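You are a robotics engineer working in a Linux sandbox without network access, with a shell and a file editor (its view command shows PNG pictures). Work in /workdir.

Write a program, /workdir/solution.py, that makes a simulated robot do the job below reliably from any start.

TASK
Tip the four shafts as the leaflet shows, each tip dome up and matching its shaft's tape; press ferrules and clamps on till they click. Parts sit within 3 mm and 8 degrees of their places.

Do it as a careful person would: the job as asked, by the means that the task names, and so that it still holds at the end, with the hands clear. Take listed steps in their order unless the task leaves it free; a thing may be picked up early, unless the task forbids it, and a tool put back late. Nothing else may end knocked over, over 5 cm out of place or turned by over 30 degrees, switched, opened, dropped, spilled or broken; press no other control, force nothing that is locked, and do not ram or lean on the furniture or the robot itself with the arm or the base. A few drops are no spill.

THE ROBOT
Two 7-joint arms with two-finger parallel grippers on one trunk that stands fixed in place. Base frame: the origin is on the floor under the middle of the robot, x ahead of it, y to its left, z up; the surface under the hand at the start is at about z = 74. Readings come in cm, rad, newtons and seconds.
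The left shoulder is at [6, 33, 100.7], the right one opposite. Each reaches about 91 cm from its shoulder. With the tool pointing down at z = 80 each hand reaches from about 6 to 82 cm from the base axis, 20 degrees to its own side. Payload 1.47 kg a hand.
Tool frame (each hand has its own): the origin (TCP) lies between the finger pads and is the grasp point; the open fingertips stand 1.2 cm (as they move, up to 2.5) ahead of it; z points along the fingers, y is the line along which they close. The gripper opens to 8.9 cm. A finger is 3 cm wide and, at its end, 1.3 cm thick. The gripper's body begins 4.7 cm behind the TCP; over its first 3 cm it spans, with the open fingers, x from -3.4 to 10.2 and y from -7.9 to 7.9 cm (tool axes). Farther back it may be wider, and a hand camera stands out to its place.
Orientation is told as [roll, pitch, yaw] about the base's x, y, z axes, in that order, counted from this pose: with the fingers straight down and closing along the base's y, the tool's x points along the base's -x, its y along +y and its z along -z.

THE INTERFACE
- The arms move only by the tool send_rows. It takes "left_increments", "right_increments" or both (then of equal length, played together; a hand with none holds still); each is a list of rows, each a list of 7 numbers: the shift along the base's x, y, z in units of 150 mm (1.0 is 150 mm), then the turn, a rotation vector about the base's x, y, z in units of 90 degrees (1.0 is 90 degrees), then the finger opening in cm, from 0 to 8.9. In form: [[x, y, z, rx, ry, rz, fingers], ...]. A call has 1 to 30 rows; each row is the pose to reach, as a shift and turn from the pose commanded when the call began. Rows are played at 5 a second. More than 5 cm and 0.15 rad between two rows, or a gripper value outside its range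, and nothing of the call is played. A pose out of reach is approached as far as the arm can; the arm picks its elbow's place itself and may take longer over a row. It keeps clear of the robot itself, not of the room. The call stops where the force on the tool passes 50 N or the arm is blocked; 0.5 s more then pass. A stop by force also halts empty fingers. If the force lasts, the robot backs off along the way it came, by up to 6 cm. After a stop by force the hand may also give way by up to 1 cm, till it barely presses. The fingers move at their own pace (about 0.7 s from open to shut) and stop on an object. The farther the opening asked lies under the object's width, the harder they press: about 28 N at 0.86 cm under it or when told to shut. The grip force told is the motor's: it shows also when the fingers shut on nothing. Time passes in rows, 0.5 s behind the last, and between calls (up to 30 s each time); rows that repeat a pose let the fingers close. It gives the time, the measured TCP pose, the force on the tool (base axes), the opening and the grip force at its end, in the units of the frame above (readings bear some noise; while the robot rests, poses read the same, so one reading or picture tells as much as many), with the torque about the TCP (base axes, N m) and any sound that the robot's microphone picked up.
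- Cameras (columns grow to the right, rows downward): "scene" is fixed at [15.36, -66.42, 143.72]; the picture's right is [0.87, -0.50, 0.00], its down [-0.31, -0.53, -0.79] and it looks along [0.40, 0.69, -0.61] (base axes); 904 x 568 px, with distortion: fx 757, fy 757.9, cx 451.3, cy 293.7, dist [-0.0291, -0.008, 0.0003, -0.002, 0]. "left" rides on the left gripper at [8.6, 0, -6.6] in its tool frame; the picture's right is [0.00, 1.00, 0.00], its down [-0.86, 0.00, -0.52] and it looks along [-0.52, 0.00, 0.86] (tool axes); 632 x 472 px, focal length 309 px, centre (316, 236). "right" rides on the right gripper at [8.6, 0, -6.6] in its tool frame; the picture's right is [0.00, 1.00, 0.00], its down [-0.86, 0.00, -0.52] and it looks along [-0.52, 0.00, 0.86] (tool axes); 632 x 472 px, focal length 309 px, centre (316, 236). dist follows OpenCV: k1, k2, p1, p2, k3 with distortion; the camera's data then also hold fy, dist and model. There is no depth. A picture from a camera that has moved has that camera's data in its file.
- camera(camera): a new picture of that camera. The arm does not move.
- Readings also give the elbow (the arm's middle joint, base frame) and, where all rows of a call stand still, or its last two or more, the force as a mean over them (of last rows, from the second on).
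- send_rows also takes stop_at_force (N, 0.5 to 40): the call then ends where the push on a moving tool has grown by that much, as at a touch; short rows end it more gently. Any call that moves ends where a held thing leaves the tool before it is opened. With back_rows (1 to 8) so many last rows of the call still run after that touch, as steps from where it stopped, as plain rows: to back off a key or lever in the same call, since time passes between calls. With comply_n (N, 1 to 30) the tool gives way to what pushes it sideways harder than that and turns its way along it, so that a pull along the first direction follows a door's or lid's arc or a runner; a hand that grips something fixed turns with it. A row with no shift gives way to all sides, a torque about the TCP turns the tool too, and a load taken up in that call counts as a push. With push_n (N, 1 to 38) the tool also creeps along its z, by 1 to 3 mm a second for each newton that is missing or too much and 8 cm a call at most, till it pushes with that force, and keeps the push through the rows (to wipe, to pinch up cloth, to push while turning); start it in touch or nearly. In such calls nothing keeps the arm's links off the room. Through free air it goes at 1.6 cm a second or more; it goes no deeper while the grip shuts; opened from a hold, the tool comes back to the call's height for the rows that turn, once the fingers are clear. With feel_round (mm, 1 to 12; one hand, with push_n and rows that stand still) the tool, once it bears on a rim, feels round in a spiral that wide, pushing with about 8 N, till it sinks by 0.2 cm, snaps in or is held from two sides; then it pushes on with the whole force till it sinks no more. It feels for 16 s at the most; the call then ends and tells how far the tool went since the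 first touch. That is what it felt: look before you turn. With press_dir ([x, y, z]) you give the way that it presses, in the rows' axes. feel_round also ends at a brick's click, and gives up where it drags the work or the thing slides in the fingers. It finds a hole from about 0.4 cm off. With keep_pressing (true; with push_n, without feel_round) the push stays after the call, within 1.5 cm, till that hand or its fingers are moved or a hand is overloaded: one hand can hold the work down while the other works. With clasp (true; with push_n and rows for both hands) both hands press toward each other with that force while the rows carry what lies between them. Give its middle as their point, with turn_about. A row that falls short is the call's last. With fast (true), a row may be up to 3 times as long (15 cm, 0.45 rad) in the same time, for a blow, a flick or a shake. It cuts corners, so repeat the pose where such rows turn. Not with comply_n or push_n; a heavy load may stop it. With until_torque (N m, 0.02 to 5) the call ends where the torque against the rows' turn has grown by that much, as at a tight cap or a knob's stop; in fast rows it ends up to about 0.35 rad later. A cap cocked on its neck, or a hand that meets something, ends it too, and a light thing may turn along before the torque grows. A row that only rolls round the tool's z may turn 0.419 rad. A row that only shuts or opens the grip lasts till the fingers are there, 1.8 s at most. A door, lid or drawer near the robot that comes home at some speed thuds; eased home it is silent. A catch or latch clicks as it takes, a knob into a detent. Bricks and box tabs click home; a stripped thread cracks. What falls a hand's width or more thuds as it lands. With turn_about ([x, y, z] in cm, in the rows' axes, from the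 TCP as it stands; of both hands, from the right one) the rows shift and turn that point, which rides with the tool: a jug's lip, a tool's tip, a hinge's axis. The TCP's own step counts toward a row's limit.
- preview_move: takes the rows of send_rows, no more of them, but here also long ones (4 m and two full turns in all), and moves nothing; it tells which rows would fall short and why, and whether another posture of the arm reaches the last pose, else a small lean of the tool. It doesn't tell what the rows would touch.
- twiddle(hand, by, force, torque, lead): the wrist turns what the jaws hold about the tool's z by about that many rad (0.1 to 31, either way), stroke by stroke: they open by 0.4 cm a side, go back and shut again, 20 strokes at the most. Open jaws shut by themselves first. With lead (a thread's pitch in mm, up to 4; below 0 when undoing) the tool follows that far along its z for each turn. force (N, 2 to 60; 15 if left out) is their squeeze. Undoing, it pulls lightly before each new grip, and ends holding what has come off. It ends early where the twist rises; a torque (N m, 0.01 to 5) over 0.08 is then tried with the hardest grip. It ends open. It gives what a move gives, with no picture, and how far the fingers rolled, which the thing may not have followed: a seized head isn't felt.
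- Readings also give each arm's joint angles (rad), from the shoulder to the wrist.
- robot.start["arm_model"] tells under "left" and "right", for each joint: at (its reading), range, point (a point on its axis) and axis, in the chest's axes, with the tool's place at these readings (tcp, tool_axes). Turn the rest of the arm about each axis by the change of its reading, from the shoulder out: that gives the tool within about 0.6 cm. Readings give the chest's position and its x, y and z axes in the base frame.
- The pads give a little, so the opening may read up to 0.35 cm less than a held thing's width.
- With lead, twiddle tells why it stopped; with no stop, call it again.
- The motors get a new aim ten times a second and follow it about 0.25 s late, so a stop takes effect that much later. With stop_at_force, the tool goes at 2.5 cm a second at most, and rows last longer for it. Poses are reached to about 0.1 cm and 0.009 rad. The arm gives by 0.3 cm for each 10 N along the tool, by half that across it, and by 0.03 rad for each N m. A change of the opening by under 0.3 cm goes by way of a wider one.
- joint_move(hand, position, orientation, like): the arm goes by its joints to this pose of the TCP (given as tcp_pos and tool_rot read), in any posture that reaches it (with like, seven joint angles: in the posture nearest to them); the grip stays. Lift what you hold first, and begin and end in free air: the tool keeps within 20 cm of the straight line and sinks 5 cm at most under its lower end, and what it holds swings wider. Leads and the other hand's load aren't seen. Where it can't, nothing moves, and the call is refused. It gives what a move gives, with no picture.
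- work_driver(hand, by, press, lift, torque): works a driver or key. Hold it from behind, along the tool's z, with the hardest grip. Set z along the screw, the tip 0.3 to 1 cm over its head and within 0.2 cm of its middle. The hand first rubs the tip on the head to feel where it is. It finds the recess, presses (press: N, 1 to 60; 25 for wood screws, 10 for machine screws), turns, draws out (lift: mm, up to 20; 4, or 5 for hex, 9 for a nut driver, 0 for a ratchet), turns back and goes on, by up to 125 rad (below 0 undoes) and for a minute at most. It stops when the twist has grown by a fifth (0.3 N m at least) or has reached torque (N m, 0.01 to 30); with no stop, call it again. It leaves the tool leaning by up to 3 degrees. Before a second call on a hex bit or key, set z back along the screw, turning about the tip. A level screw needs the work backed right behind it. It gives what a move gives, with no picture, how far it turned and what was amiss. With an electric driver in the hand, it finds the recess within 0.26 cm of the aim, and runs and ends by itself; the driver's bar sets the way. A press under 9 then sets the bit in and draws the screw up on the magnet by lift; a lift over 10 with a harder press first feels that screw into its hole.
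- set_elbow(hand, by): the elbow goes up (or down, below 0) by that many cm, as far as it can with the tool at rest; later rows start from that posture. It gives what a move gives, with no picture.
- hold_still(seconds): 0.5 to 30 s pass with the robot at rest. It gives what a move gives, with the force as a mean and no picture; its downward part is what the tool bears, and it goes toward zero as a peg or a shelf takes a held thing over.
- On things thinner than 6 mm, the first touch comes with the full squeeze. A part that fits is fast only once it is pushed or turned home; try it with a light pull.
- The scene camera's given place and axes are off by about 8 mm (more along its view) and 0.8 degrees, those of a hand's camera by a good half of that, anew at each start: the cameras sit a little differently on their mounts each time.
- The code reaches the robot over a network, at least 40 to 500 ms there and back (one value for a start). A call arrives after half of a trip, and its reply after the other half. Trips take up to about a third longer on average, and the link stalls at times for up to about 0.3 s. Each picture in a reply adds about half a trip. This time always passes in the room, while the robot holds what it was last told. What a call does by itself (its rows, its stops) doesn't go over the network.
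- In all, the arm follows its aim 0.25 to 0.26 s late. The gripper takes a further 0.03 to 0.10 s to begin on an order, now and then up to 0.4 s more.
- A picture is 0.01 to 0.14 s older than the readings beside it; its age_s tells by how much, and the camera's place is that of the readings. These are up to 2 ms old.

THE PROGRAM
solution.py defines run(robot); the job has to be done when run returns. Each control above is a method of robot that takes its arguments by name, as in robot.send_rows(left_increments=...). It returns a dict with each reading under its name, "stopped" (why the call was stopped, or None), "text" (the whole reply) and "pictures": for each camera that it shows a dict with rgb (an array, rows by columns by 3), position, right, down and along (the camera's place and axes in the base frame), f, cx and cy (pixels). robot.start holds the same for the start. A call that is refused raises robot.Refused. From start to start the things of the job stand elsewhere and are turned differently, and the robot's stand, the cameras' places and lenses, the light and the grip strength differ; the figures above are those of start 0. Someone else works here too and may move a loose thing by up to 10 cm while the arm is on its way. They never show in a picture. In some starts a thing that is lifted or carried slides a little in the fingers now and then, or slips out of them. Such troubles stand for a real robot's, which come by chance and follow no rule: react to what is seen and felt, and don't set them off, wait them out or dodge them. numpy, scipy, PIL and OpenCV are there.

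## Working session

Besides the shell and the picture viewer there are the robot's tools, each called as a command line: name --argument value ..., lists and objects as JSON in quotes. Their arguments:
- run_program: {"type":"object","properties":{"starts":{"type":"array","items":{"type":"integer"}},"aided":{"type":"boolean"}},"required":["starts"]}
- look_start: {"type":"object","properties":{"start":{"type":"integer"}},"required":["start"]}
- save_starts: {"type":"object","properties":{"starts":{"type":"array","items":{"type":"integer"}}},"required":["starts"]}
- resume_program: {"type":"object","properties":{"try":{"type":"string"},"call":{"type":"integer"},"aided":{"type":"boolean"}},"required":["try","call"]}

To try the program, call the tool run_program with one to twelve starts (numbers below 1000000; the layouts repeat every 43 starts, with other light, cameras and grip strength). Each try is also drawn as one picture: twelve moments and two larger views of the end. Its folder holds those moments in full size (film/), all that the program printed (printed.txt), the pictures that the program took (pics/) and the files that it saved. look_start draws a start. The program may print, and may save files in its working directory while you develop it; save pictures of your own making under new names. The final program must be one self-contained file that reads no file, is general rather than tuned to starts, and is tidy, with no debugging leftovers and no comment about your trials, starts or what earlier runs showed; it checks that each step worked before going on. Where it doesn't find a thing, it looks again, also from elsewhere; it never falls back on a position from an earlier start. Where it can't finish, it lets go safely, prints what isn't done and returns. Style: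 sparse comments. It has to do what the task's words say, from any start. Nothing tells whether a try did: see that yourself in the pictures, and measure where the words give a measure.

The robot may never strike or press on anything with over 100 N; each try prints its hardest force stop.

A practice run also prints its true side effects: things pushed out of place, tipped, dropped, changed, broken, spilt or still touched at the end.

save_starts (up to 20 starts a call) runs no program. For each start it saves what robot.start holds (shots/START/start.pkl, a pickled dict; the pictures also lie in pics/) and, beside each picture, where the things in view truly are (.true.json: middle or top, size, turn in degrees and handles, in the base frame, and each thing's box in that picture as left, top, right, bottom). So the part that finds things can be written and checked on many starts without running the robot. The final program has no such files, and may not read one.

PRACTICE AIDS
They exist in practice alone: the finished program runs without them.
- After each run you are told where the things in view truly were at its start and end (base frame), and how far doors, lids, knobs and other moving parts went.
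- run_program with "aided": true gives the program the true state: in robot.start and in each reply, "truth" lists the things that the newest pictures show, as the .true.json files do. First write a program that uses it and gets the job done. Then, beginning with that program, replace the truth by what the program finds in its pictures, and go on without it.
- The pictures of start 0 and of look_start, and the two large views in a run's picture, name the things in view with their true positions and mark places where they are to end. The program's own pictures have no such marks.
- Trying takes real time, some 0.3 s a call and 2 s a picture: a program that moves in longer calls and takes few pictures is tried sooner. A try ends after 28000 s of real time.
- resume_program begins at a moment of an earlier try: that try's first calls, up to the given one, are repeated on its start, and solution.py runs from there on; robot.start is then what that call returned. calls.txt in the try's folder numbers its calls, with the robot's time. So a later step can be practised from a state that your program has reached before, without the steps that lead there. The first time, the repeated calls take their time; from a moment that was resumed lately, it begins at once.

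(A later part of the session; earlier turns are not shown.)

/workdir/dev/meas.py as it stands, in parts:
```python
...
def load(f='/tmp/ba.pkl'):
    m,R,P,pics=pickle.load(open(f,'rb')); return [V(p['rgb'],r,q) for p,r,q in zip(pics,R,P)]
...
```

View /tmp/b.png

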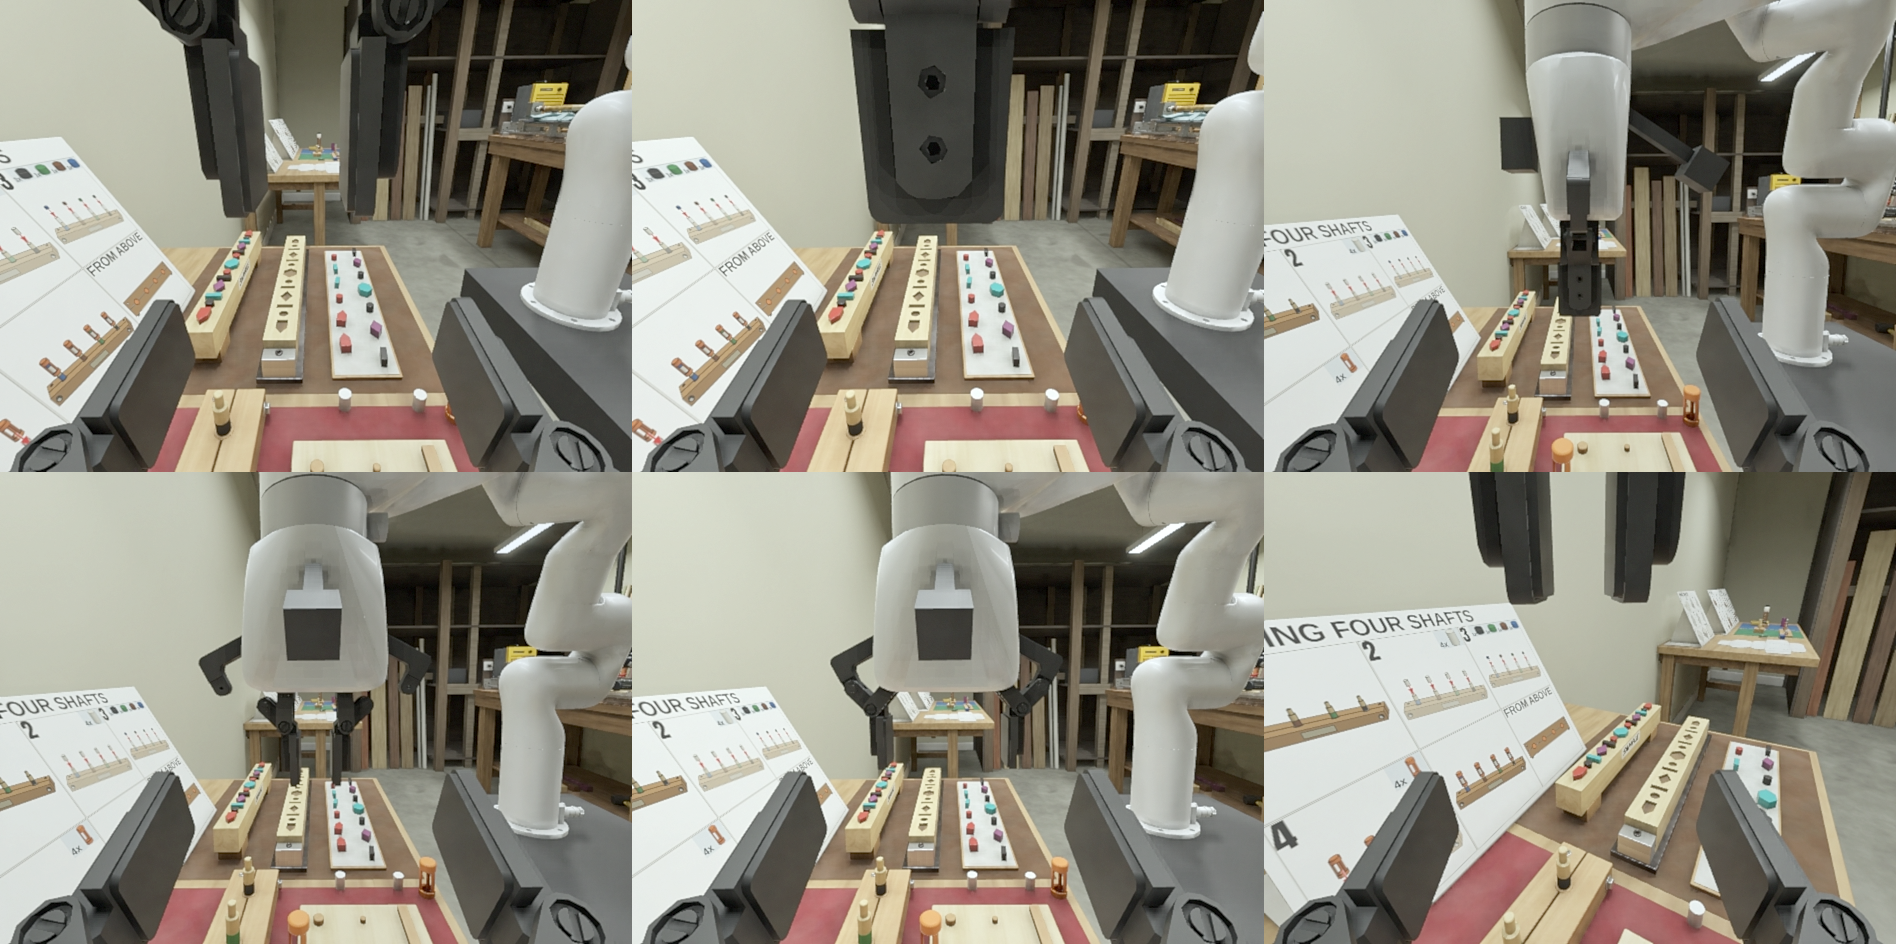

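```bash
cd /workdir && ls && ls dev runs shots | head -80 && cat dev/lib0.py && cat dev/geo.py dev/mont.py dev/crops.py dev/kin.py
```

```text
dev
pics
runs
shots
solution.py
start0
dev:
ba.py
crops.py
geo.py
kin.py
lib0.py
meas.py
mont.py
ortho.py

runs:
003_start0
004_start14
004_start23
004_start27
004_start4
005_start4
006_start4
007_start4
008_start4

shots:
0
1
10
11
12
13
14
15
16
17
18
19
2
20
21
22
23
24
25
26
27
28
29
3
4
5
6
7
8
9
import numpy as np, time, pickle, json
from scipy.spatial.transform import Rotation as Rot
LOG=open('log.txt','w')
R0=np.diag([-1.,1,-1])
def toolR(yaw=0,tilt=0):
    return Rot.from_euler('z',yaw,degrees=True).as_matrix()@Rot.from_euler('y',-tilt,degrees=True).as_matrix()@R0
class Arm:
    def __init__(s,robot,side):
        s.r=robot; s.side=side; s.last=robot.start; s.w=8.9; s.log=[]
        m=robot.start.get('arm_model')
        s.p=s.mp; s.R=s.mR
        if m:
            s.R=np.array(m[side]['tool_axes']).T; s.R=Rot.from_matrix(s.R).as_matrix()
            s.p=np.array(m[side]['tcp'])+robot.start['chest position']
    @property
    def mp(s): return np.array(s.last[s.side+'_tcp_pos'],float)
    @property
    def mR(s): return Rot.from_euler('xyz',s.last[s.side+'_tool_rot']).as_matrix()@R0
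    def go(s,p=None,R=None,w=None,step=4.0,hold=0,**kw):
        p=s.p if p is None else np.array(p,float); R=s.R if R is None else R
        s.w=min(8.9,s.w if w is None else w)
        while True:
            d=p-s.p; rv=Rot.from_matrix(R@s.R.T).as_rotvec()
            n=int(max(1,np.ceil(np.linalg.norm(d)/step),np.ceil(np.linalg.norm(rv)/0.13)))
            fr=([k/n for k in range(1,n+1)]+[1.]*hold)[:30]
            rows=[[float(v) for v in (*(d*f/15),*(rv*f/(np.pi/2)),s.w)] for f in fr]
            s.last=s.r.send_rows(**{s.side+'_increments':rows},**kw)
            s.p=s.p+d*fr[-1]; s.R=Rot.from_rotvec(rv*fr[-1]).as_matrix()@s.R
            extra=[l for l in s.last['text'].split('\n') if not l.startswith(('left_','right_','chest','t:','left joints','right joints'))]
            print(file=LOG,flush=True,*('go',np.round(p,2),'err',np.round(s.mp-s.p,2),'ang',np.round(np.degrees(Rot.from_matrix(s.mR@s.R.T).as_rotvec()),2),'F',s.last[s.side+'_force'],s.last[s.side+'_wrist_torque'],'w',s.last[s.side+'_width'],s.last[s.side+'_gripper_force'],s.last['stopped'],'t',s.last['t'],extra))
            if 'out of reach' in s.last['text']: s.p=s.mp; s.R=s.mR; raise SystemExit('reach '+str(extra))
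            if s.last['stopped'] or 'push_n' in kw: s.p=s.mp
            if fr[-1]==1 or s.last['stopped']: return s.last
    def jm(s,p,R,like=None):
        kw={} if like is None else dict(like=like)
        s.last=s.r.joint_move(hand=s.side,position=[float(v) for v in p],orientation=[float(v) for v in Rot.from_matrix(R@R0.T).as_euler('xyz')],**kw)
        s.p=np.array(p,float); s.R=R; print('jm',s.side,s.mp,s.last[s.side+'_joint angles'],s.last['t'],s.last['stopped'],file=LOG,flush=True)
    def pic(s,name=None):
        r=s.r.camera(camera=s.side)
        s.log.append(dict(name=name,r=r,p=s.p.copy(),R=s.R.copy(),last={k:v for k,v in s.last.items() if k!='pictures'})); pickle.dump(s.log,open(f'log_{s.side}.pkl','wb'))
        return r
    def look(s,pt,dist,yaw,tilt,name=None,up=10):
        R=toolR(yaw,tilt); a=np.radians(31.1-up)
        cam=np.array(pt)-dist*(R@[-np.sin(a),0,np.cos(a)])
        s.go(cam-R@[8.6,0,-6.6],R,hold=1); return s.pic(name)
import numpy as np
def proj(pic,P):
    d=np.asarray(P,float)-pic['position']; z=d@pic['along']
    return np.stack([pic['cx']+pic['f']*(d@pic['right'])/z,pic['cy']+pic['f']*(d@pic['down'])/z],-1),z
import sys
from PIL import Image, ImageDraw
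def mont(files,out,cols=3,scale=1,crop=None):
    ims=[Image.open(f).convert('RGB') for f in files]
    if crop: ims=[i.crop(crop) for i in ims]
    ims=[i.resize((int(i.width*scale),int(i.height*scale)),Image.LANCZOS) for i in ims]
    w=max(i.width for i in ims);h=max(i.height for i in ims)
    W=Image.new('RGB',(w*cols,h*((len(ims)+cols-1)//cols)))
    for k,i in enumerate(ims):
        ImageDraw.Draw(i).text((2,2),files[k].split('/')[-1],fill=(255,255,0))
        W.paste(i,((k%cols)*w,(k//cols)*h))
    W.save(out)
if __name__=='__main__':
    cols=int(sys.argv[1]);scale=float(sys.argv[2]);crop=None if sys.argv[3]=='-' else tuple(map(int,sys.argv[3].split(',')))
    mont(sys.argv[4:],'/tmp/a.png',cols,scale,crop)
from PIL import Image, ImageDraw
def crops(items,out='/tmp/a.png',cols=4,size=440):
    W=Image.new('RGB',(size*cols,size*((len(items)+cols-1)//cols)))
    for k,(f,x,y,r,*t) in enumerate(items):
        im=Image.open(f).convert('RGB') if isinstance(f,str) else Image.fromarray(f)
        x=int(x);y=int(y);r=int(r)
        c=im.crop((x-r,y-r,x+r,y+r)).resize((size,size),Image.BICUBIC)
        ImageDraw.Draw(c).text((2,2),(t[0] if t else f"{f.split('/')[-1] if isinstance(f,str) else ''} {x} {y} {r}"),fill=(255,255,0))
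        W.paste(c,((k%cols)*size,(k//cols)*size))
    W.save(out)
import numpy as np,re,ast
from scipy.spatial.transform import Rotation as Rot
np.set_printoptions(suppress=True,precision=2,linewidth=200)
M=ast.literal_eval(open('/workdir/runs/003_start0/printed.txt').read().split('\n')[1])
R0=np.diag([-1.,1,-1])
def toolR(yaw=0,tilt=0): return Rot.from_euler('z',yaw,degrees=True).as_matrix()@Rot.from_euler('y',-tilt,degrees=True).as_matrix()@R0
def rot(a,t):
    K=np.array([[0,-a[2],a[1]],[a[2],0,-a[0]],[-a[1],a[0],0]]); return np.eye(3)+np.sin(t)*K+(1-np.cos(t))*K@K
def fk(side,q):
    m=M[side]; R=np.eye(3); t=np.array([0,0,100.7]); P=[];A=[]
    for p,a,q0,qi in zip(m['point'],m['axis'],m['at'],q):
        p=np.array(p);a=np.array(a)/np.linalg.norm(a); P.append(R@p+t);A.append(R@a); r=rot(a,qi-q0); t=t+R@(p-r@p); R=R@r
    return R@m['tcp']+t,R@np.array(m['tool_axes']).T,np.array(P),np.array(A)
def ik(side,p,R,q):
    lo,hi=np.array(M[side]['range']).T; q=np.array(q,float)
    for it in range(80):
        x,Rx,P,A=fk(side,q); e=np.r_[p-x,30*Rot.from_matrix(R@Rx.T).as_rotvec()]
        if np.linalg.norm(e)<.02: return q
        J=np.r_[np.cross(A,x-P).T,30*A.T]; d=J.T@np.linalg.solve(J@J.T+4*np.eye(6),e); q=np.clip(q+d*min(1,.4/abs(d).max()),lo,hi)
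if __name__=='__main__':
    for s in M: print(s,fk(s,np.zeros(7)))
    d=np.array([.707,-.707,0]); P=np.array([38,2,100.]); rng=np.random.default_rng(0)
    for dist in (8,25):
        R=toolR(135,-85); p=P-dist*d-R@[8.6,0,-6.6]; print(p)
        for k in range(12):
            q=ik('left',p,R,np.array([0,-.3,0,1.5,0,1,0])+rng.normal(size=7))
            if q is not None: print(q,fk('left',q)[2][[3,5]].ravel())
```

View /workdir/start0/pics/000_scene.png

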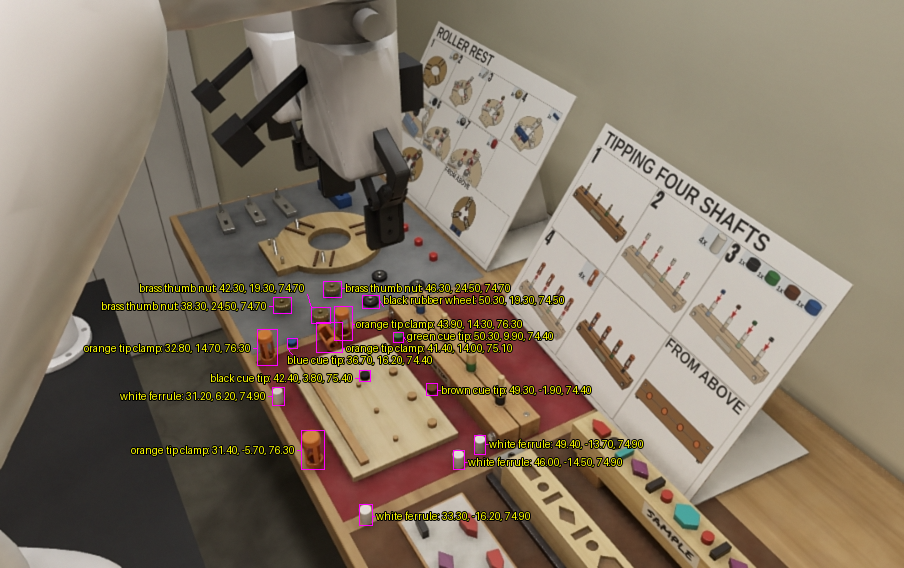

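```bash
cd /workdir && cat dev/meas.py; cat solution.py | sed -n 50,200p; ls runs/004_start27/pics | head -40; python3 - <<'E'
import json,pickle
d=pickle.load(open('shots/0/start.pkl','rb'))
print(d.keys()); print(d['text'][:1500]); print({k:(v if k!='rgb' else v.shape) for k,v in d['pictures']['right'].items()})
import glob
f=sorted(glob.glob('shots/0/pics/*.true.json'));print(f)
print(open(f[0]).read()[:1500])
E
```

```text
import pickle,numpy as np,cv2
from scipy.ndimage import map_coordinates
from scipy.optimize import minimize
np.set_printoptions(suppress=True,precision=3,linewidth=200)
class V:
    def __init__(s,rgb,R,P):
        s.rgb,s.R,s.P=rgb,R,P; g=cv2.GaussianBlur(rgb.astype(np.float32),(0,0),.8)
        s.gx=cv2.Sobel(g,-1,1,0)/8; s.gy=cv2.Sobel(g,-1,0,1)/8
    def pr(s,X):
        d=(X-s.P)@s.R; return 309*d[...,:2]/d[...,2:]+[315.5,235.5]
    def edge(s,X,T):
        u=s.pr(X); t=s.pr(X+.01*T)-u; t/=np.linalg.norm(t,axis=1)[:,None]
        f=lambda G:np.stack([map_coordinates(G[...,c],u.T[::-1],order=1) for c in range(3)],1)
        return np.sqrt(np.linalg.norm(f(s.gx)*t[:,1:]-f(s.gy)*t[:,:1],axis=1))
def ring(v,c,r,z,part='all',n=24):
    d=v.P[:2]-c; p0=np.arctan2(d[1],d[0]); w=np.arccos(min(1,r/np.linalg.norm(d)))
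    ph=p0+(np.linspace(-np.pi,np.pi,n,endpoint=False) if part=='all' else np.linspace(-w,w,n//2))
    return np.c_[c[0]+r*np.cos(ph),c[1]+r*np.sin(ph),0*ph+z],np.c_[-np.sin(ph),np.cos(ph),0*ph]
def sides(v,c,r,z0,z1,n=8):
    d=v.P[:2]-c; p0=np.arctan2(d[1],d[0]); w=np.arccos(min(1,r/np.linalg.norm(d)))
    ph=np.repeat([p0-w,p0+w],n); z=np.tile(np.linspace(z0,z1,n),2)
    return np.c_[c[0]+r*np.cos(ph),c[1]+r*np.sin(ph),z],np.tile([0,0,1.],(2*n,1))
def fit(views,model,x0,sd):
    def sc(x):
        t=0
        for v in views:
            X,T=map(np.vstack,zip(*model(v,x))); t+=v.edge(X,T).mean()
        return t/len(views)
    rng=np.random.default_rng(0); x=np.array(x0,float); sd=np.array(sd,float)
    for it in range(22):
        c=x+sd*rng.standard_normal((60,len(x))); s=np.array([sc(k) for k in c]); e=c[np.argsort(-s)[:10]]
        sd=.5*sd+.5*np.sqrt(((e-x)**2).mean(0)); x=e.mean(0)
    return x,sc(x)
def load(f='/tmp/ba.pkl'):
    m,R,P,pics=pickle.load(open(f,'rb')); return [V(p['rgb'],r,q) for p,r,q in zip(pics,R,P)]
def show(items,cols=6,size=300):
    out=[]
    for v,X in items:
        u=v.pr(X); c=(u.min(0)+u.max(0))/2; r=(u.max(0)-u.min(0)).max()/2+6; k=size/2/r
        im=cv2.warpAffine(v.rgb,np.array([[k,0,size/2-k*c[0]],[0,k,size/2-k*c[1]]]),(size,size),flags=cv2.INTER_CUBIC)
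        for q in (u-c)*k+size/2: cv2.circle(im,tuple(int(round(a)) for a in q),1,(0,255,255),-1)
        out.append(im)
    while len(out)%cols: out.append(0*out[0])
    cv2.imwrite('/tmp/a.png',np.vstack([np.hstack(out[i:i+cols]) for i in range(0,len(out),cols)])[...,::-1])
if __name__=='__main__':
    vs=load(); it=[]
    def shaft(v,x):
        c=x[:2]; return [ring(v,c,x[2],x[3]),sides(v,c,x[2],x[4]+.3,x[3]),ring(v,c,x[5],x[4],'near'),sides(v,c,x[5],x[7],x[4]),ring(v,c,x[5],x[6],'near'),ring(v,c,x[5],x[7],'near')]
    for y in (-3.6,3.4):
        sel=[vs[i] for i in (0,3,4,6,8,9,10,11)]
        x,s=fit(sel,shaft,[54.1,y,.4,81.7,80.2,.62,78.2,77.0],[.15,.15,.03,.2,.2,.03,.2,.15]); print('shaft',x,s)
        it+=[(v,np.vstack([a for a,b in shaft(v,x)])) for v in sel[::3]]
    def cyl(v,x): c=x[:2]; return [ring(v,c,x[2],x[3]),sides(v,c,x[2],x[4],x[3],4),ring(v,c,x[2],x[4],'near')]
    for n,x0 in [('tip180',[42.2,4.4,.7,75.8,75.1]),('ferr',[42,-2.4,.65,76.9,75]),('tip',[45.9,12,.7,74.7,74]),('peg',[46,2.7,.6,75.7,75]),('peg',[41,-8.1,.33,75.7,75])]:
        sel=[vs[i] for i in (1,2,3,4,6,8,9,11)]
        x,s=fit(sel,cyl,x0,[.1,.1,.03,.1,.1]); print(n,x,s); it+=[(v,np.vstack([a for a,b in cyl(v,x)])) for v in sel[5::2]]
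    def clamp(v,x): c=x[:2]; return [ring(v,c,x[2],x[3]),sides(v,c,x[4],x[5],x[3]-.2,4),ring(v,c,x[4],x[5],'near'),ring(v,c,x[4],x[6],'near'),ring(v,c,x[4],x[7],'near'),sides(v,c,x[4],x[7],x[6],4)]
    x,s=fit(sel,clamp,[47.9,-3.5,.95,79.6,1.05,78.6,75.8,75],[.1,.1,.05,.1,.03,.1,.1,.1]); print('clamp',x,s); it+=[(v,np.vstack([a for a,b in clamp(v,x)])) for v in sel[5::2]]
    show(it)
    P=np.array([46,0,103.])
    def obs(dist,yaw=90,t=-100):
        d=-Rot.from_euler('z',yaw,degrees=True).apply([1,0,0]); R=toolR(yaw,t); return P-dist*d-R@[8.6,0,-6.6],R
    A.go(P+[0,0,2.1],toolR(-90),w=2.4)
    L.go(*obs(20)); L.go(*obs(9),hold=1); L.pic('h')
    A.go(P+[0,0,0],toolR(-90)); L.pic('h')
    A.go(P+[0,0,0],toolR(0)); L.pic('h')
    L.go(*obs(24,90,-115)); A.go(P+[0,0,-6],toolR(0)); L.pic('h')
    A.go(P+[0,0,-6],toolR(-90)); L.pic('h'); A.go(w=8.9,hold=3); L.pic('h')
    A.go(P+[0,0,2.1],toolR(-60),w=1.4); L.go(*obs(20,120)); L.go(*obs(8,120),hold=1); L.pic('h'); say(L.last['left_joint angles'])
    L.go(*obs(20,120)); L.go([40,36,104],toolR(90,-10))
    c=np.array([54.3,3.5,85.])
    rng=np.random.default_rng(0)
    A.go(c+[0,0,4],toolR(),w=2.1)
    for k in range(6):
        A.go(c+[*rng.normal(size=2)*3,4]); A.go(c+[-.7,-.7,1.5]); A.go(c,step=.5,hold=1); A.pic('rep')
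    for d in [(0,0),(.05,0),(.1,0),(0,0),(-.05,0),(0,.05),(0,-.05),(0,0)]:
        A.go(c+[*d,0]+[-.7,-.7,1.5]); A.go(c+[*d,0],step=.5,hold=1); A.pic('off %s'%(d,))
    for k in range(3):
        A.go(c-[0,0,.3*(k+1)],step=.1,hold=1); A.pic('down')
    for d in [(0,0),(.05,0),(.1,0),(0,0),(-.05,0),(0,.05),(0,-.05),(0,0)]:
        A.go(c+[*d,0]+[0,0,1.5]); A.go(c+[*d,0],step=.5,hold=1); A.pic('vert %s'%(d,))
    for k in range(3):
        A.go(c-[0,0,.3*(k+1)],step=.1,hold=1); A.pic('down')
000_left.json
000_left.png
000_right.json
000_right.png
000_scene.json
000_scene.png
004_right.json
004_right.png
007_right.json
007_right.png
012_right.json
012_right.png
016_right.json
016_right.png
019_right.json
019_right.png
021_right.json
021_right.png
024_right.json
024_right.png
026_right.json
026_right.png
031_right.json
031_right.png
033_right.json
033_right.png
036_right.json
036_right.png
038_right.json
038_right.png
041_right.json
041_right.png
045_right.json
045_right.png
048_right.json
048_right.png
050_right.json
050_right.png
053_right.json
053_right.png
dict_keys(['stopped', 'text', 't', 'left_tcp_pos', 'left_tool_rot', 'left_force', 'left_wrist_torque', 'left_width', 'left_gripper_force', 'left_joint angles', 'left_elbow', 'right_tcp_pos', 'right_tool_rot', 'right_force', 'right_wrist_torque', 'right_width', 'right_gripper_force', 'right_joint angles', 'right_elbow', 'chest position', 'chest axes', 'pictures'])
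t: 0.0
left_tcp_pos: [41.86, 19.69, 102.06]
left_tool_rot: [0.001, -0.001, -0.001]
left_force: [0.1, 0.1, -0.1]
left_wrist_torque: [-0.01, 0.01, 0.03]
left_width: 8.89
left_gripper_force: 0.1
left_joint angles: [0.668, -0.339, -0.274, 2.211, -0.094, 1.257, -2.704]
left_elbow: [2.74, 37.17, 130.05]
right_tcp_pos: [36.73, -13.38, 111.21]
right_tool_rot: [0.001, 0.0, 0.001]
right_force: [0.9, -0.7, -0.2]
right_wrist_torque: [0.01, 0.02, 0.01]
right_width: 8.89
right_gripper_force: 0.0
right_joint angles: [1.005, -0.398, -0.339, 1.99, -0.129, 1.529, -2.445]
right_elbow: [3.74, -39.63, 129.61]
chest position: [-0.06, 0.01, 100.71]
chest axes: [[1.0, -0.0004, 0.0], [0.0004, 1.0, 0.0], [0.0, 0.0, 1.0]]
{'position': array([ 28.3 , -13.48, 117.73]), 'right': array([3.0e-04, 1.0e+00, 1.3e-03]), 'down': array([ 8.565e-01, -8.000e-04,  5.161e-01]), 'along': array([ 0.5161,  0.0009, -0.8565]), 'f': 309.0, 'cx': 316.0, 'cy': 236.0, 'age_s': 0.039, 'rgb': (472, 632, 3)}
['shots/0/pics/000_left.true.json', 'shots/0/pics/000_right.true.json', 'shots/0/pics/000_scene.true.json']
{"time_s": 0.0, "things": [{"name": "blue cue tip", "centre": [36.7, 16.2, 74.4], "size": [1.4, 1.4, 0.8], "yaw": -145.0, "tilt": 0, "foot_top_z": [74.0, 74.8], "box": [271, 83, 285, 99]}, {"name": "brown cue tip", "centre": [49.3, -1.9, 74.4], "size": [1.4, 1.4, 0.8], "yaw": 165.0, "tilt": 0, "foot_top_z": [74.0, 74.8], "box": [125, 200, 141, 213]}, {"name": "green cue tip", "centre": [50.3, 9.9, 74.4], "size": [1.4, 1.4, 0.8], "yaw": 29.0, "tilt": 0, "foot_top_z": [74.0, 74.8], "box": [227, 207, 239, 220]}, {"name": "black cue tip", "centre": [42.4, 3.8, 75.4], "size": [1.4, 1.4, 0.8], "yaw": -177.0, "tilt": 0, "foot_top_z": [75.0, 75.8], "box": [154, 144, 171, 159]}, {"name": "white ferrule", "centre": [49.4, -13.7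, 74.9], "size": [1.3, 1.3, 1.9], "yaw": 42.0, "tilt": 0, "foot_top_z": [74.0, 75.9], "box": [18, 201, 42, 218]}, {"name": "orange tip clamp", "centre": [43.9, 14.3, 76.3], "size": [2.1, 2.1, 4.6], "yaw": 125.0, "tilt": 0, "foot_top_z": [74.0, 78.6], "box": [249, 151, 275, 185]}, {"name": "white ferrule", "centre": [33.3, -16.2, 74.9], "size": [1.3, 1.3, 1.9], "yaw": -29.0, "tilt": 0, "foot_top_z": [74.0, 75.9]}, {"name": "orange tip clamp", "centre": [32.8, 14.7, 76.3], "size": [2.1, 2.1, 4.6], "yaw": -79.0, "tilt": 0, "foot_top_z": [74.0, 78.6], "box": [239, 28, 272, 58]}, {"name": "white ferrule", "centre": [31.2, 6.2, 74.9], "size": [1.3, 1.3, 1.9], "yaw": -58.0, "tilt": 0, "foot_top_z": [74.0, 75.9], "box": [148, 13, 172, 32]}, {"name": "orange tip clamp", "
```

```bash
cd /workdir && python3 dev/mont.py 3 1 - $(ls runs/004_start27/pics/*right.png | head -9)
```

```text
(no output)
```

View /tmp/a.png

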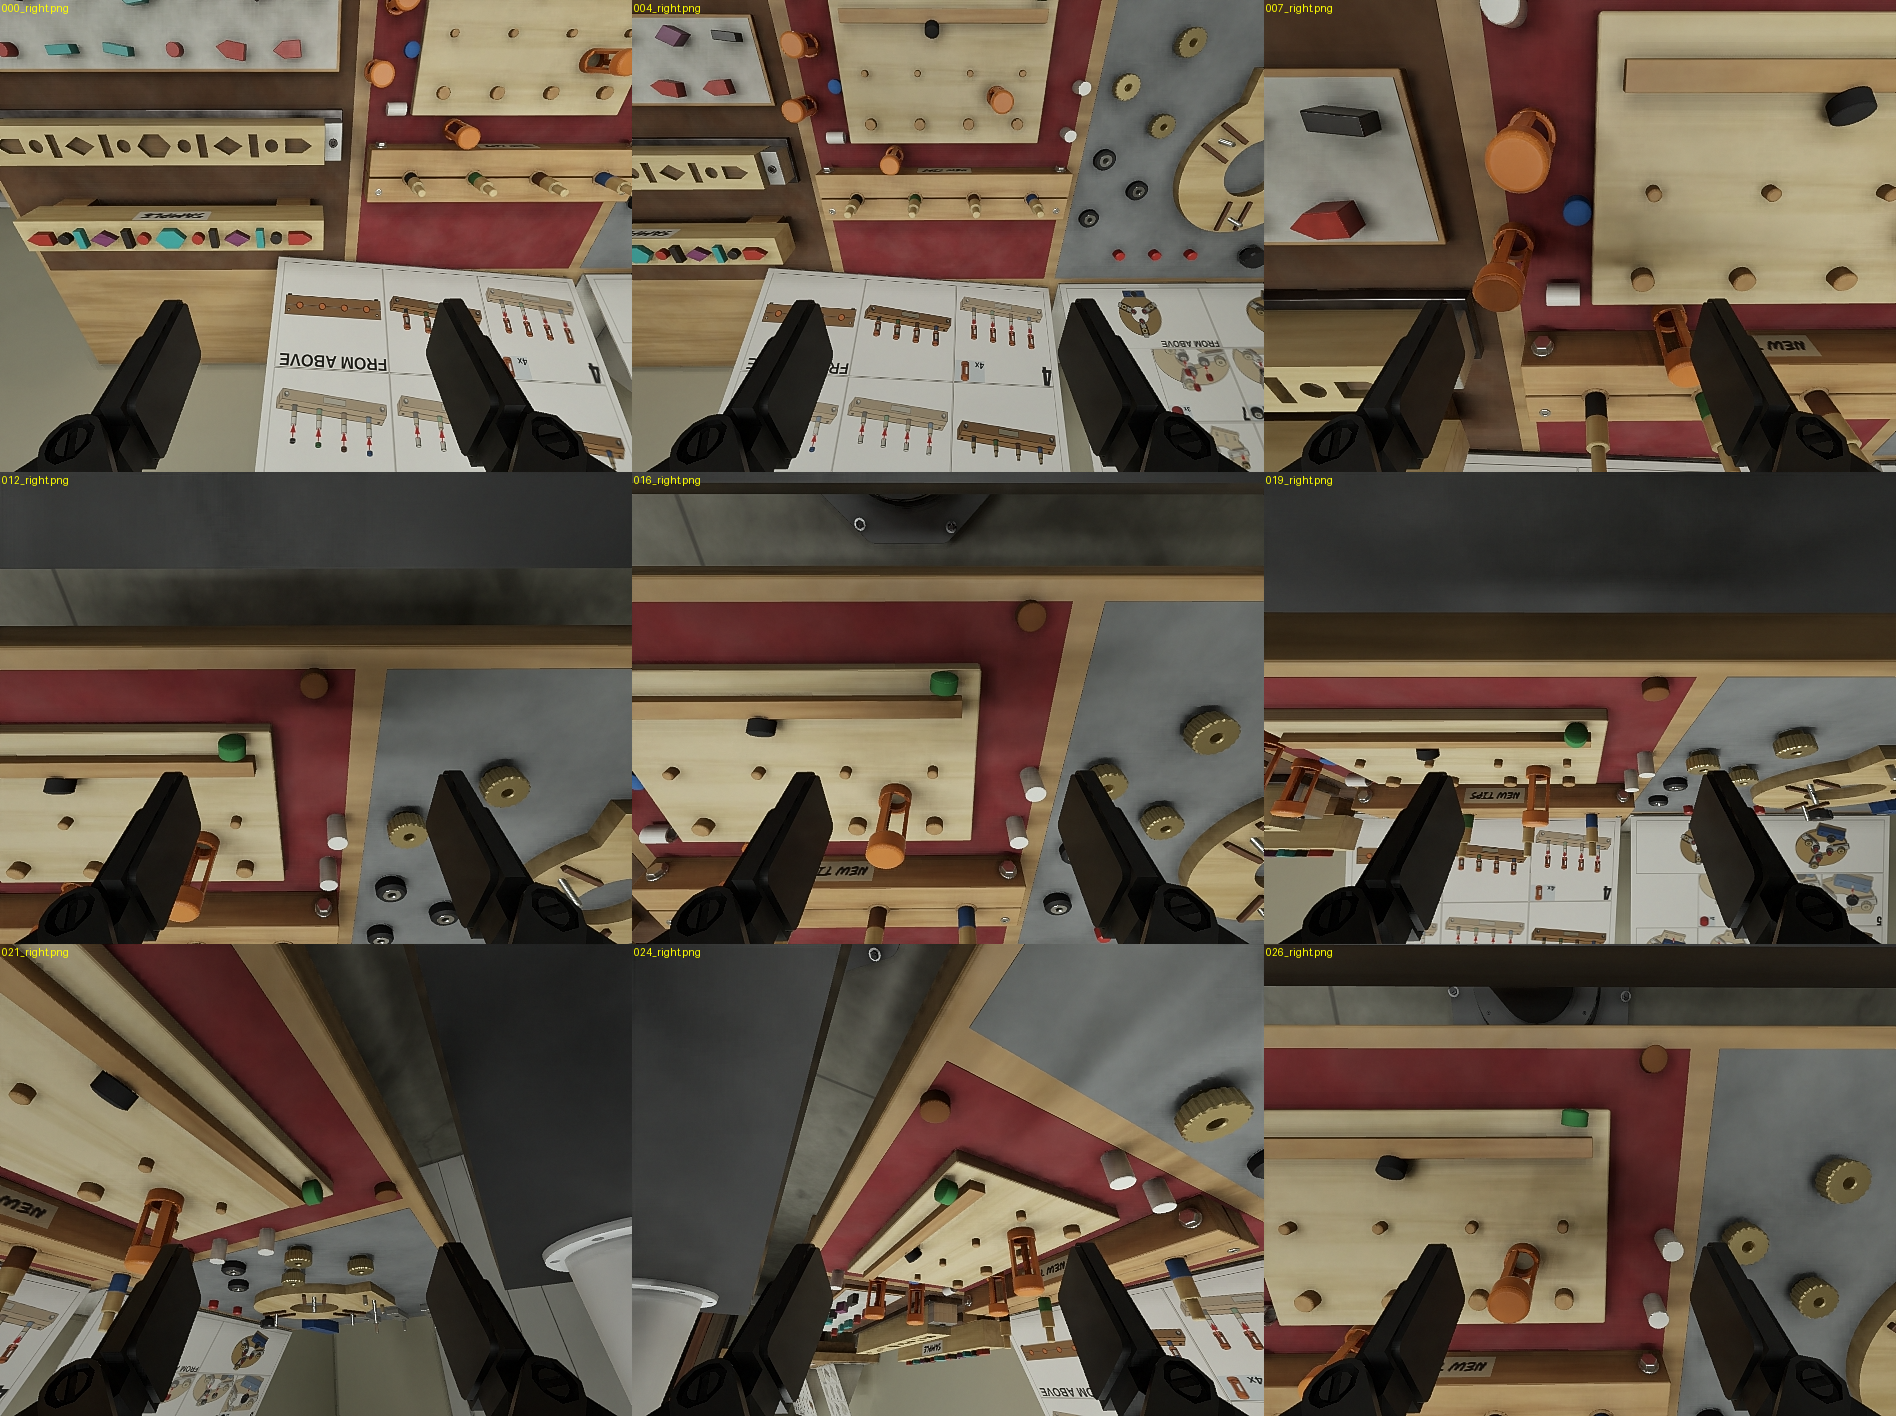

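```bash
cd /workdir && python3 - <<'E'
import json,pickle,glob,numpy as np
for s in range(30):
    d=pickle.load(open(f'shots/{s}/start.pkl','rb'))
    T={}
    for f in glob.glob(f'shots/{s}/pics/*.true.json'):
        for t in json.load(open(f))['things']: T[(t['name'],tuple(t['centre']))]=t
    b=[t for k,t in T.items() if 'board' in k[0] and 'tip' in k[0]]
    n=sum(1 for k in T if any(w in k[0] for w in ('ferrule','cue tip','tip clamp')))
    print(s,[(t['centre'],t['yaw'],t['foot_top_z']) for t in b],n,'L',np.round(d['left_tcp_pos']),'R',np.round(d['right_tcp_pos']),np.round(d['chest position'],1),'arm_model' in d)
E
cat dev/ba.py
```

```text
0 [] 12 L [ 42.  20. 102.] R [ 37. -13. 111.] [-1.000e-01  0.000e+00  1.007e+02] False
1 [] 12 L [ 41.  30. 108.] R [ 39.  -6. 106.] [ -0.   -0.  100.6] False
2 [] 12 L [ 45.  29. 104.] R [ 44. -13. 105.] [  0.   -0.  100.6] False
3 [([41.2, 0.0, 74.8], -90.0, [74.0, 75.7])] 12 L [ 41.  21. 104.] R [ 45.  -9. 102.] [ 0.000e+00 -1.000e-01  1.007e+02] False
4 [] 12 L [ 42.  20. 107.] R [ 42. -25. 105.] [ -0.2   0.  100.7] False
5 [] 12 L [ 42.  20. 104.] R [ 37. -12. 110.] [ -0.    0.  100.7] False
6 [] 12 L [ 39.  26. 107.] R [ 38. -10. 111.] [-0.000e+00  1.000e-01  1.007e+02] False
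7 [] 12 L [ 38.  11. 111.] R [ 39. -24. 108.] [ 1.000e-01 -0.000e+00  1.008e+02] False
8 [] 12 L [ 47.  23. 101.] R [ 40. -22. 107.] [ 1.000e-01 -0.000e+00  1.008e+02] False
9 [] 12 L [ 45.  12. 105.] R [ 41. -22. 103.] [-1.000e-01  1.000e-01  1.008e+02] False
10 [] 12 L [ 47.  23. 102.] R [ 44. -15. 102.] [0.000e+00 1.000e-01 1.008e+02] False
11 [] 12 L [ 37.  11. 111.] R [ 43. -16. 103.] [1.000e-01 0.000e+00 1.007e+02] False
12 [] 12 L [ 45.   9. 105.] R [ 36. -30. 109.] [ 0.000e+00 -1.000e-01  1.006e+02] False
13 [] 12 L [ 34.  19. 111.] R [ 36. -15. 110.] [-1.000e-01  0.000e+00  1.007e+02] False
14 [] 12 L [ 44.  16. 101.] R [ 43. -17. 104.] [ -0.   -0.  100.7] False
15 [] 12 L [ 35.  17. 111.] R [ 44. -13. 103.] [-1.000e-01  1.000e-01  1.006e+02] False
16 [] 12 L [ 41.  21. 105.] R [ 42. -18. 102.] [-0.000e+00 -1.000e-01  1.006e+02] False
17 [] 12 L [ 42.  20. 106.] R [ 44. -15. 103.] [  0.   -0.  100.6] False
18 [] 12 L [ 37.  12. 110.] R [ 39. -25. 112.] [ 0.000e+00 -1.000e-01  1.006e+02] False
19 [] 12 L [ 44.  15. 102.] R [ 47. -23. 101.] [-1.000e-01 -0.000e+00  1.008e+02] False
20 [] 12 L [ 40.  24. 112.] R [ 37. -13. 111.] [-1.000e-01 -0.000e+00  1.006e+02] False
21 [] 12 L [ 41.  21. 109.] R [ 36. -15. 109.] [  0.    0.  100.8] False
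22 [] 12 L [ 49.  43. 104.] R [ 46.  -1. 106.] [  0.   -0.  100.7] False
23 [] 12 L [ 36.  15. 111.] R [ 42. -21. 102.] [-1.000e-01 -1.000e-01  1.007e+02] False
24 [] 12 L [ 39.   7. 110.] R [ 38. -27. 109.] [ 1.000e-01 -0.000e+00  1.007e+02] False
25 [] 12 L [ 38.   8. 110.] R [ 54. -36. 103.] [-0.000e+00 -1.000e-01  1.006e+02] False
26 [] 12 L [ 56.  33. 102.] R [ 45. -12. 102.] [-1.000e-01 -1.000e-01  1.007e+02] False
27 [] 12 L [ 38.  11. 111.] R [ 41. -21. 102.] [ 0.000e+00 -1.000e-01  1.007e+02] False
28 [] 12 L [ 41.  22. 105.] R [ 44. -16. 107.] [ -0.   -0.  100.6] False
29 [([36.2, 0.0, 74.8], -90.0, [74.0, 75.7])] 12 L [ 38.  11. 107.] R [ 36. -16. 111.] [ -0.    0.  100.7] False
import pickle,numpy as np,cv2,sys
from scipy.spatial.transform import Rotation as Rot
from scipy.optimize import least_squares
from scipy.sparse import lil_matrix
np.set_printoptions(suppress=True,precision=3,linewidth=200)
def C(p): return Rot.from_matrix(np.array([p['right'],p['down'],p['along']]).T).as_matrix()
def ba(pics,freef=False):
    sift=cv2.SIFT_create(3000,contrastThreshold=0.015); F=[]
    for p in pics:
        g=cv2.cvtColor(p['rgb'],cv2.COLOR_RGB2GRAY); m=(cv2.GaussianBlur(g,(0,0),2)<35).astype(np.uint8); m[:260]=0; m[445:]=1
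        m=1-cv2.dilate(m,np.ones((15,15),np.uint8))
        k,d=sift.detectAndCompute(g,m); F.append((np.array([q.pt for q in k])-0.25,d))
    ray=lambda p,u:(lambda v:v/np.linalg.norm(v,axis=1)[:,None])(np.c_[(u-[315.5,235.5])/309,np.ones(len(u))]@C(p).T)
    obs=[];X=[]
    for i in range(len(pics)):
        for j in range(i):
            if np.linalg.norm(pics[i]['position']-pics[j]['position'])<3: continue
            mm=[a for a,b in cv2.BFMatcher().knnMatch(F[i][1],F[j][1],k=2) if a.distance<.7*b.distance]
            if not mm: continue
            ui=F[i][0][[a.queryIdx for a in mm]];uj=F[j][0][[a.trainIdx for a in mm]]
            ri,rj=ray(pics[i],ui),ray(pics[j],uj); n=0
            for a,b,u,v in zip(ri,rj,ui,uj):
                t=np.linalg.lstsq(np.c_[a,-b],pics[j]['position']-pics[i]['position'],rcond=None)[0]
                P,Q=pics[i]['position']+t[0]*a,pics[j]['position']+t[1]*b
                if t.min()>5 and t.max()<45 and np.linalg.norm(P-Q)<1.0 and P[2]>72 and n<40:
                    obs+=[(i,len(X),*u),(j,len(X),*v)];X.append((P+Q)/2);n+=1
    obs=np.array(obs);X=np.array(X);ci=obs[:,0].astype(int);xi=obs[:,1].astype(int);N=len(pics)
    Cs=np.array([C(p) for p in pics]);Ps=np.array([p['position'] for p in pics])
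    def cams(v):
        e=v[7:7+6*N].reshape(N,6)
        return Rot.from_rotvec(e[:,3:]).as_matrix()@Cs@Rot.from_rotvec(v[3:6]).as_matrix(),Ps+e[:,:3]+Cs@v[:3],e
    def res(v):
        R,P,e=cams(v); Y=v[7+6*N:].reshape(-1,3)
        d=np.einsum('nij,ni->nj',R[ci],Y[xi]-P[ci])
        r=((309+v[6])*d[:,:2]/d[:,2:]+[315.5,235.5]-obs[:,2:]).ravel()/0.4
        r=np.sign(r)*np.sqrt(2*np.log1p(r*r/2))
        return np.r_[r,(e/[.05,.05,.05,.0015,.0015,.0015]).ravel(),v[:7]/[.5,.5,.5,.01,.01,.01,10 if freef else .001]]
    v=np.r_[np.zeros(7+6*N),X.ravel()]; S=lil_matrix((len(res(v)),len(v)),dtype=int)
    for k in range(len(obs)):
        for r in (2*k,2*k+1):
            S[r,:7]=1;S[r,7+6*ci[k]:13+6*ci[k]]=1;S[r,7+6*N+3*xi[k]:10+6*N+3*xi[k]]=1
    for k in range(6*N): S[2*len(obs)+k,7+k]=1
    for k in range(7): S[2*len(obs)+6*N+k,k]=1
    from scipy.optimize._numdiff import approx_derivative,group_columns
    from scipy.sparse.linalg import spsolve; from scipy.sparse import diags
    G=group_columns(S); lam=1e-3; c=(res(v)**2).sum()
    for it in range(60):
        J=approx_derivative(res,v,method='2-point',sparsity=(S,G),abs_step=1e-6); H=(J.T@J).tocsc(); g=J.T@res(v)
        for _ in range(8):
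            d=-spsolve(H+diags(lam*H.diagonal()+1e-6).tocsc(),g); c2=(res(v+d)**2).sum()
            if c2<c: v=v+d;c=c2;lam/=5;break
            lam*=8
    R,P,e=cams(v)
    print('pts',len(X),'mount',v[:3],np.degrees(v[3:6]),'f',v[6],'rms e',e[:,:3].std(0),np.degrees(e[:,3:].std(0)),'med res',np.median(abs(res(v)[:2*len(obs)]))*.4)
    return v[:7],R,P,v[7+6*N:].reshape(-1,3)
if __name__=='__main__':
    L=pickle.load(open(sys.argv[1],'rb')); L=[e for e in L if e['name']=='ba']
    pics=[list(e['r']['pictures'].values())[0] for e in L]
    ba(pics,True)
    m,R,P,X=ba(pics)
    h,b=np.histogram(X[:,2],np.arange(73,80,.1)); print([(round(x,1),int(n)) for x,n in zip(b,h) if n>12])
    pickle.dump((m,R,P,pics),open('/tmp/ba.pkl','wb'))
```

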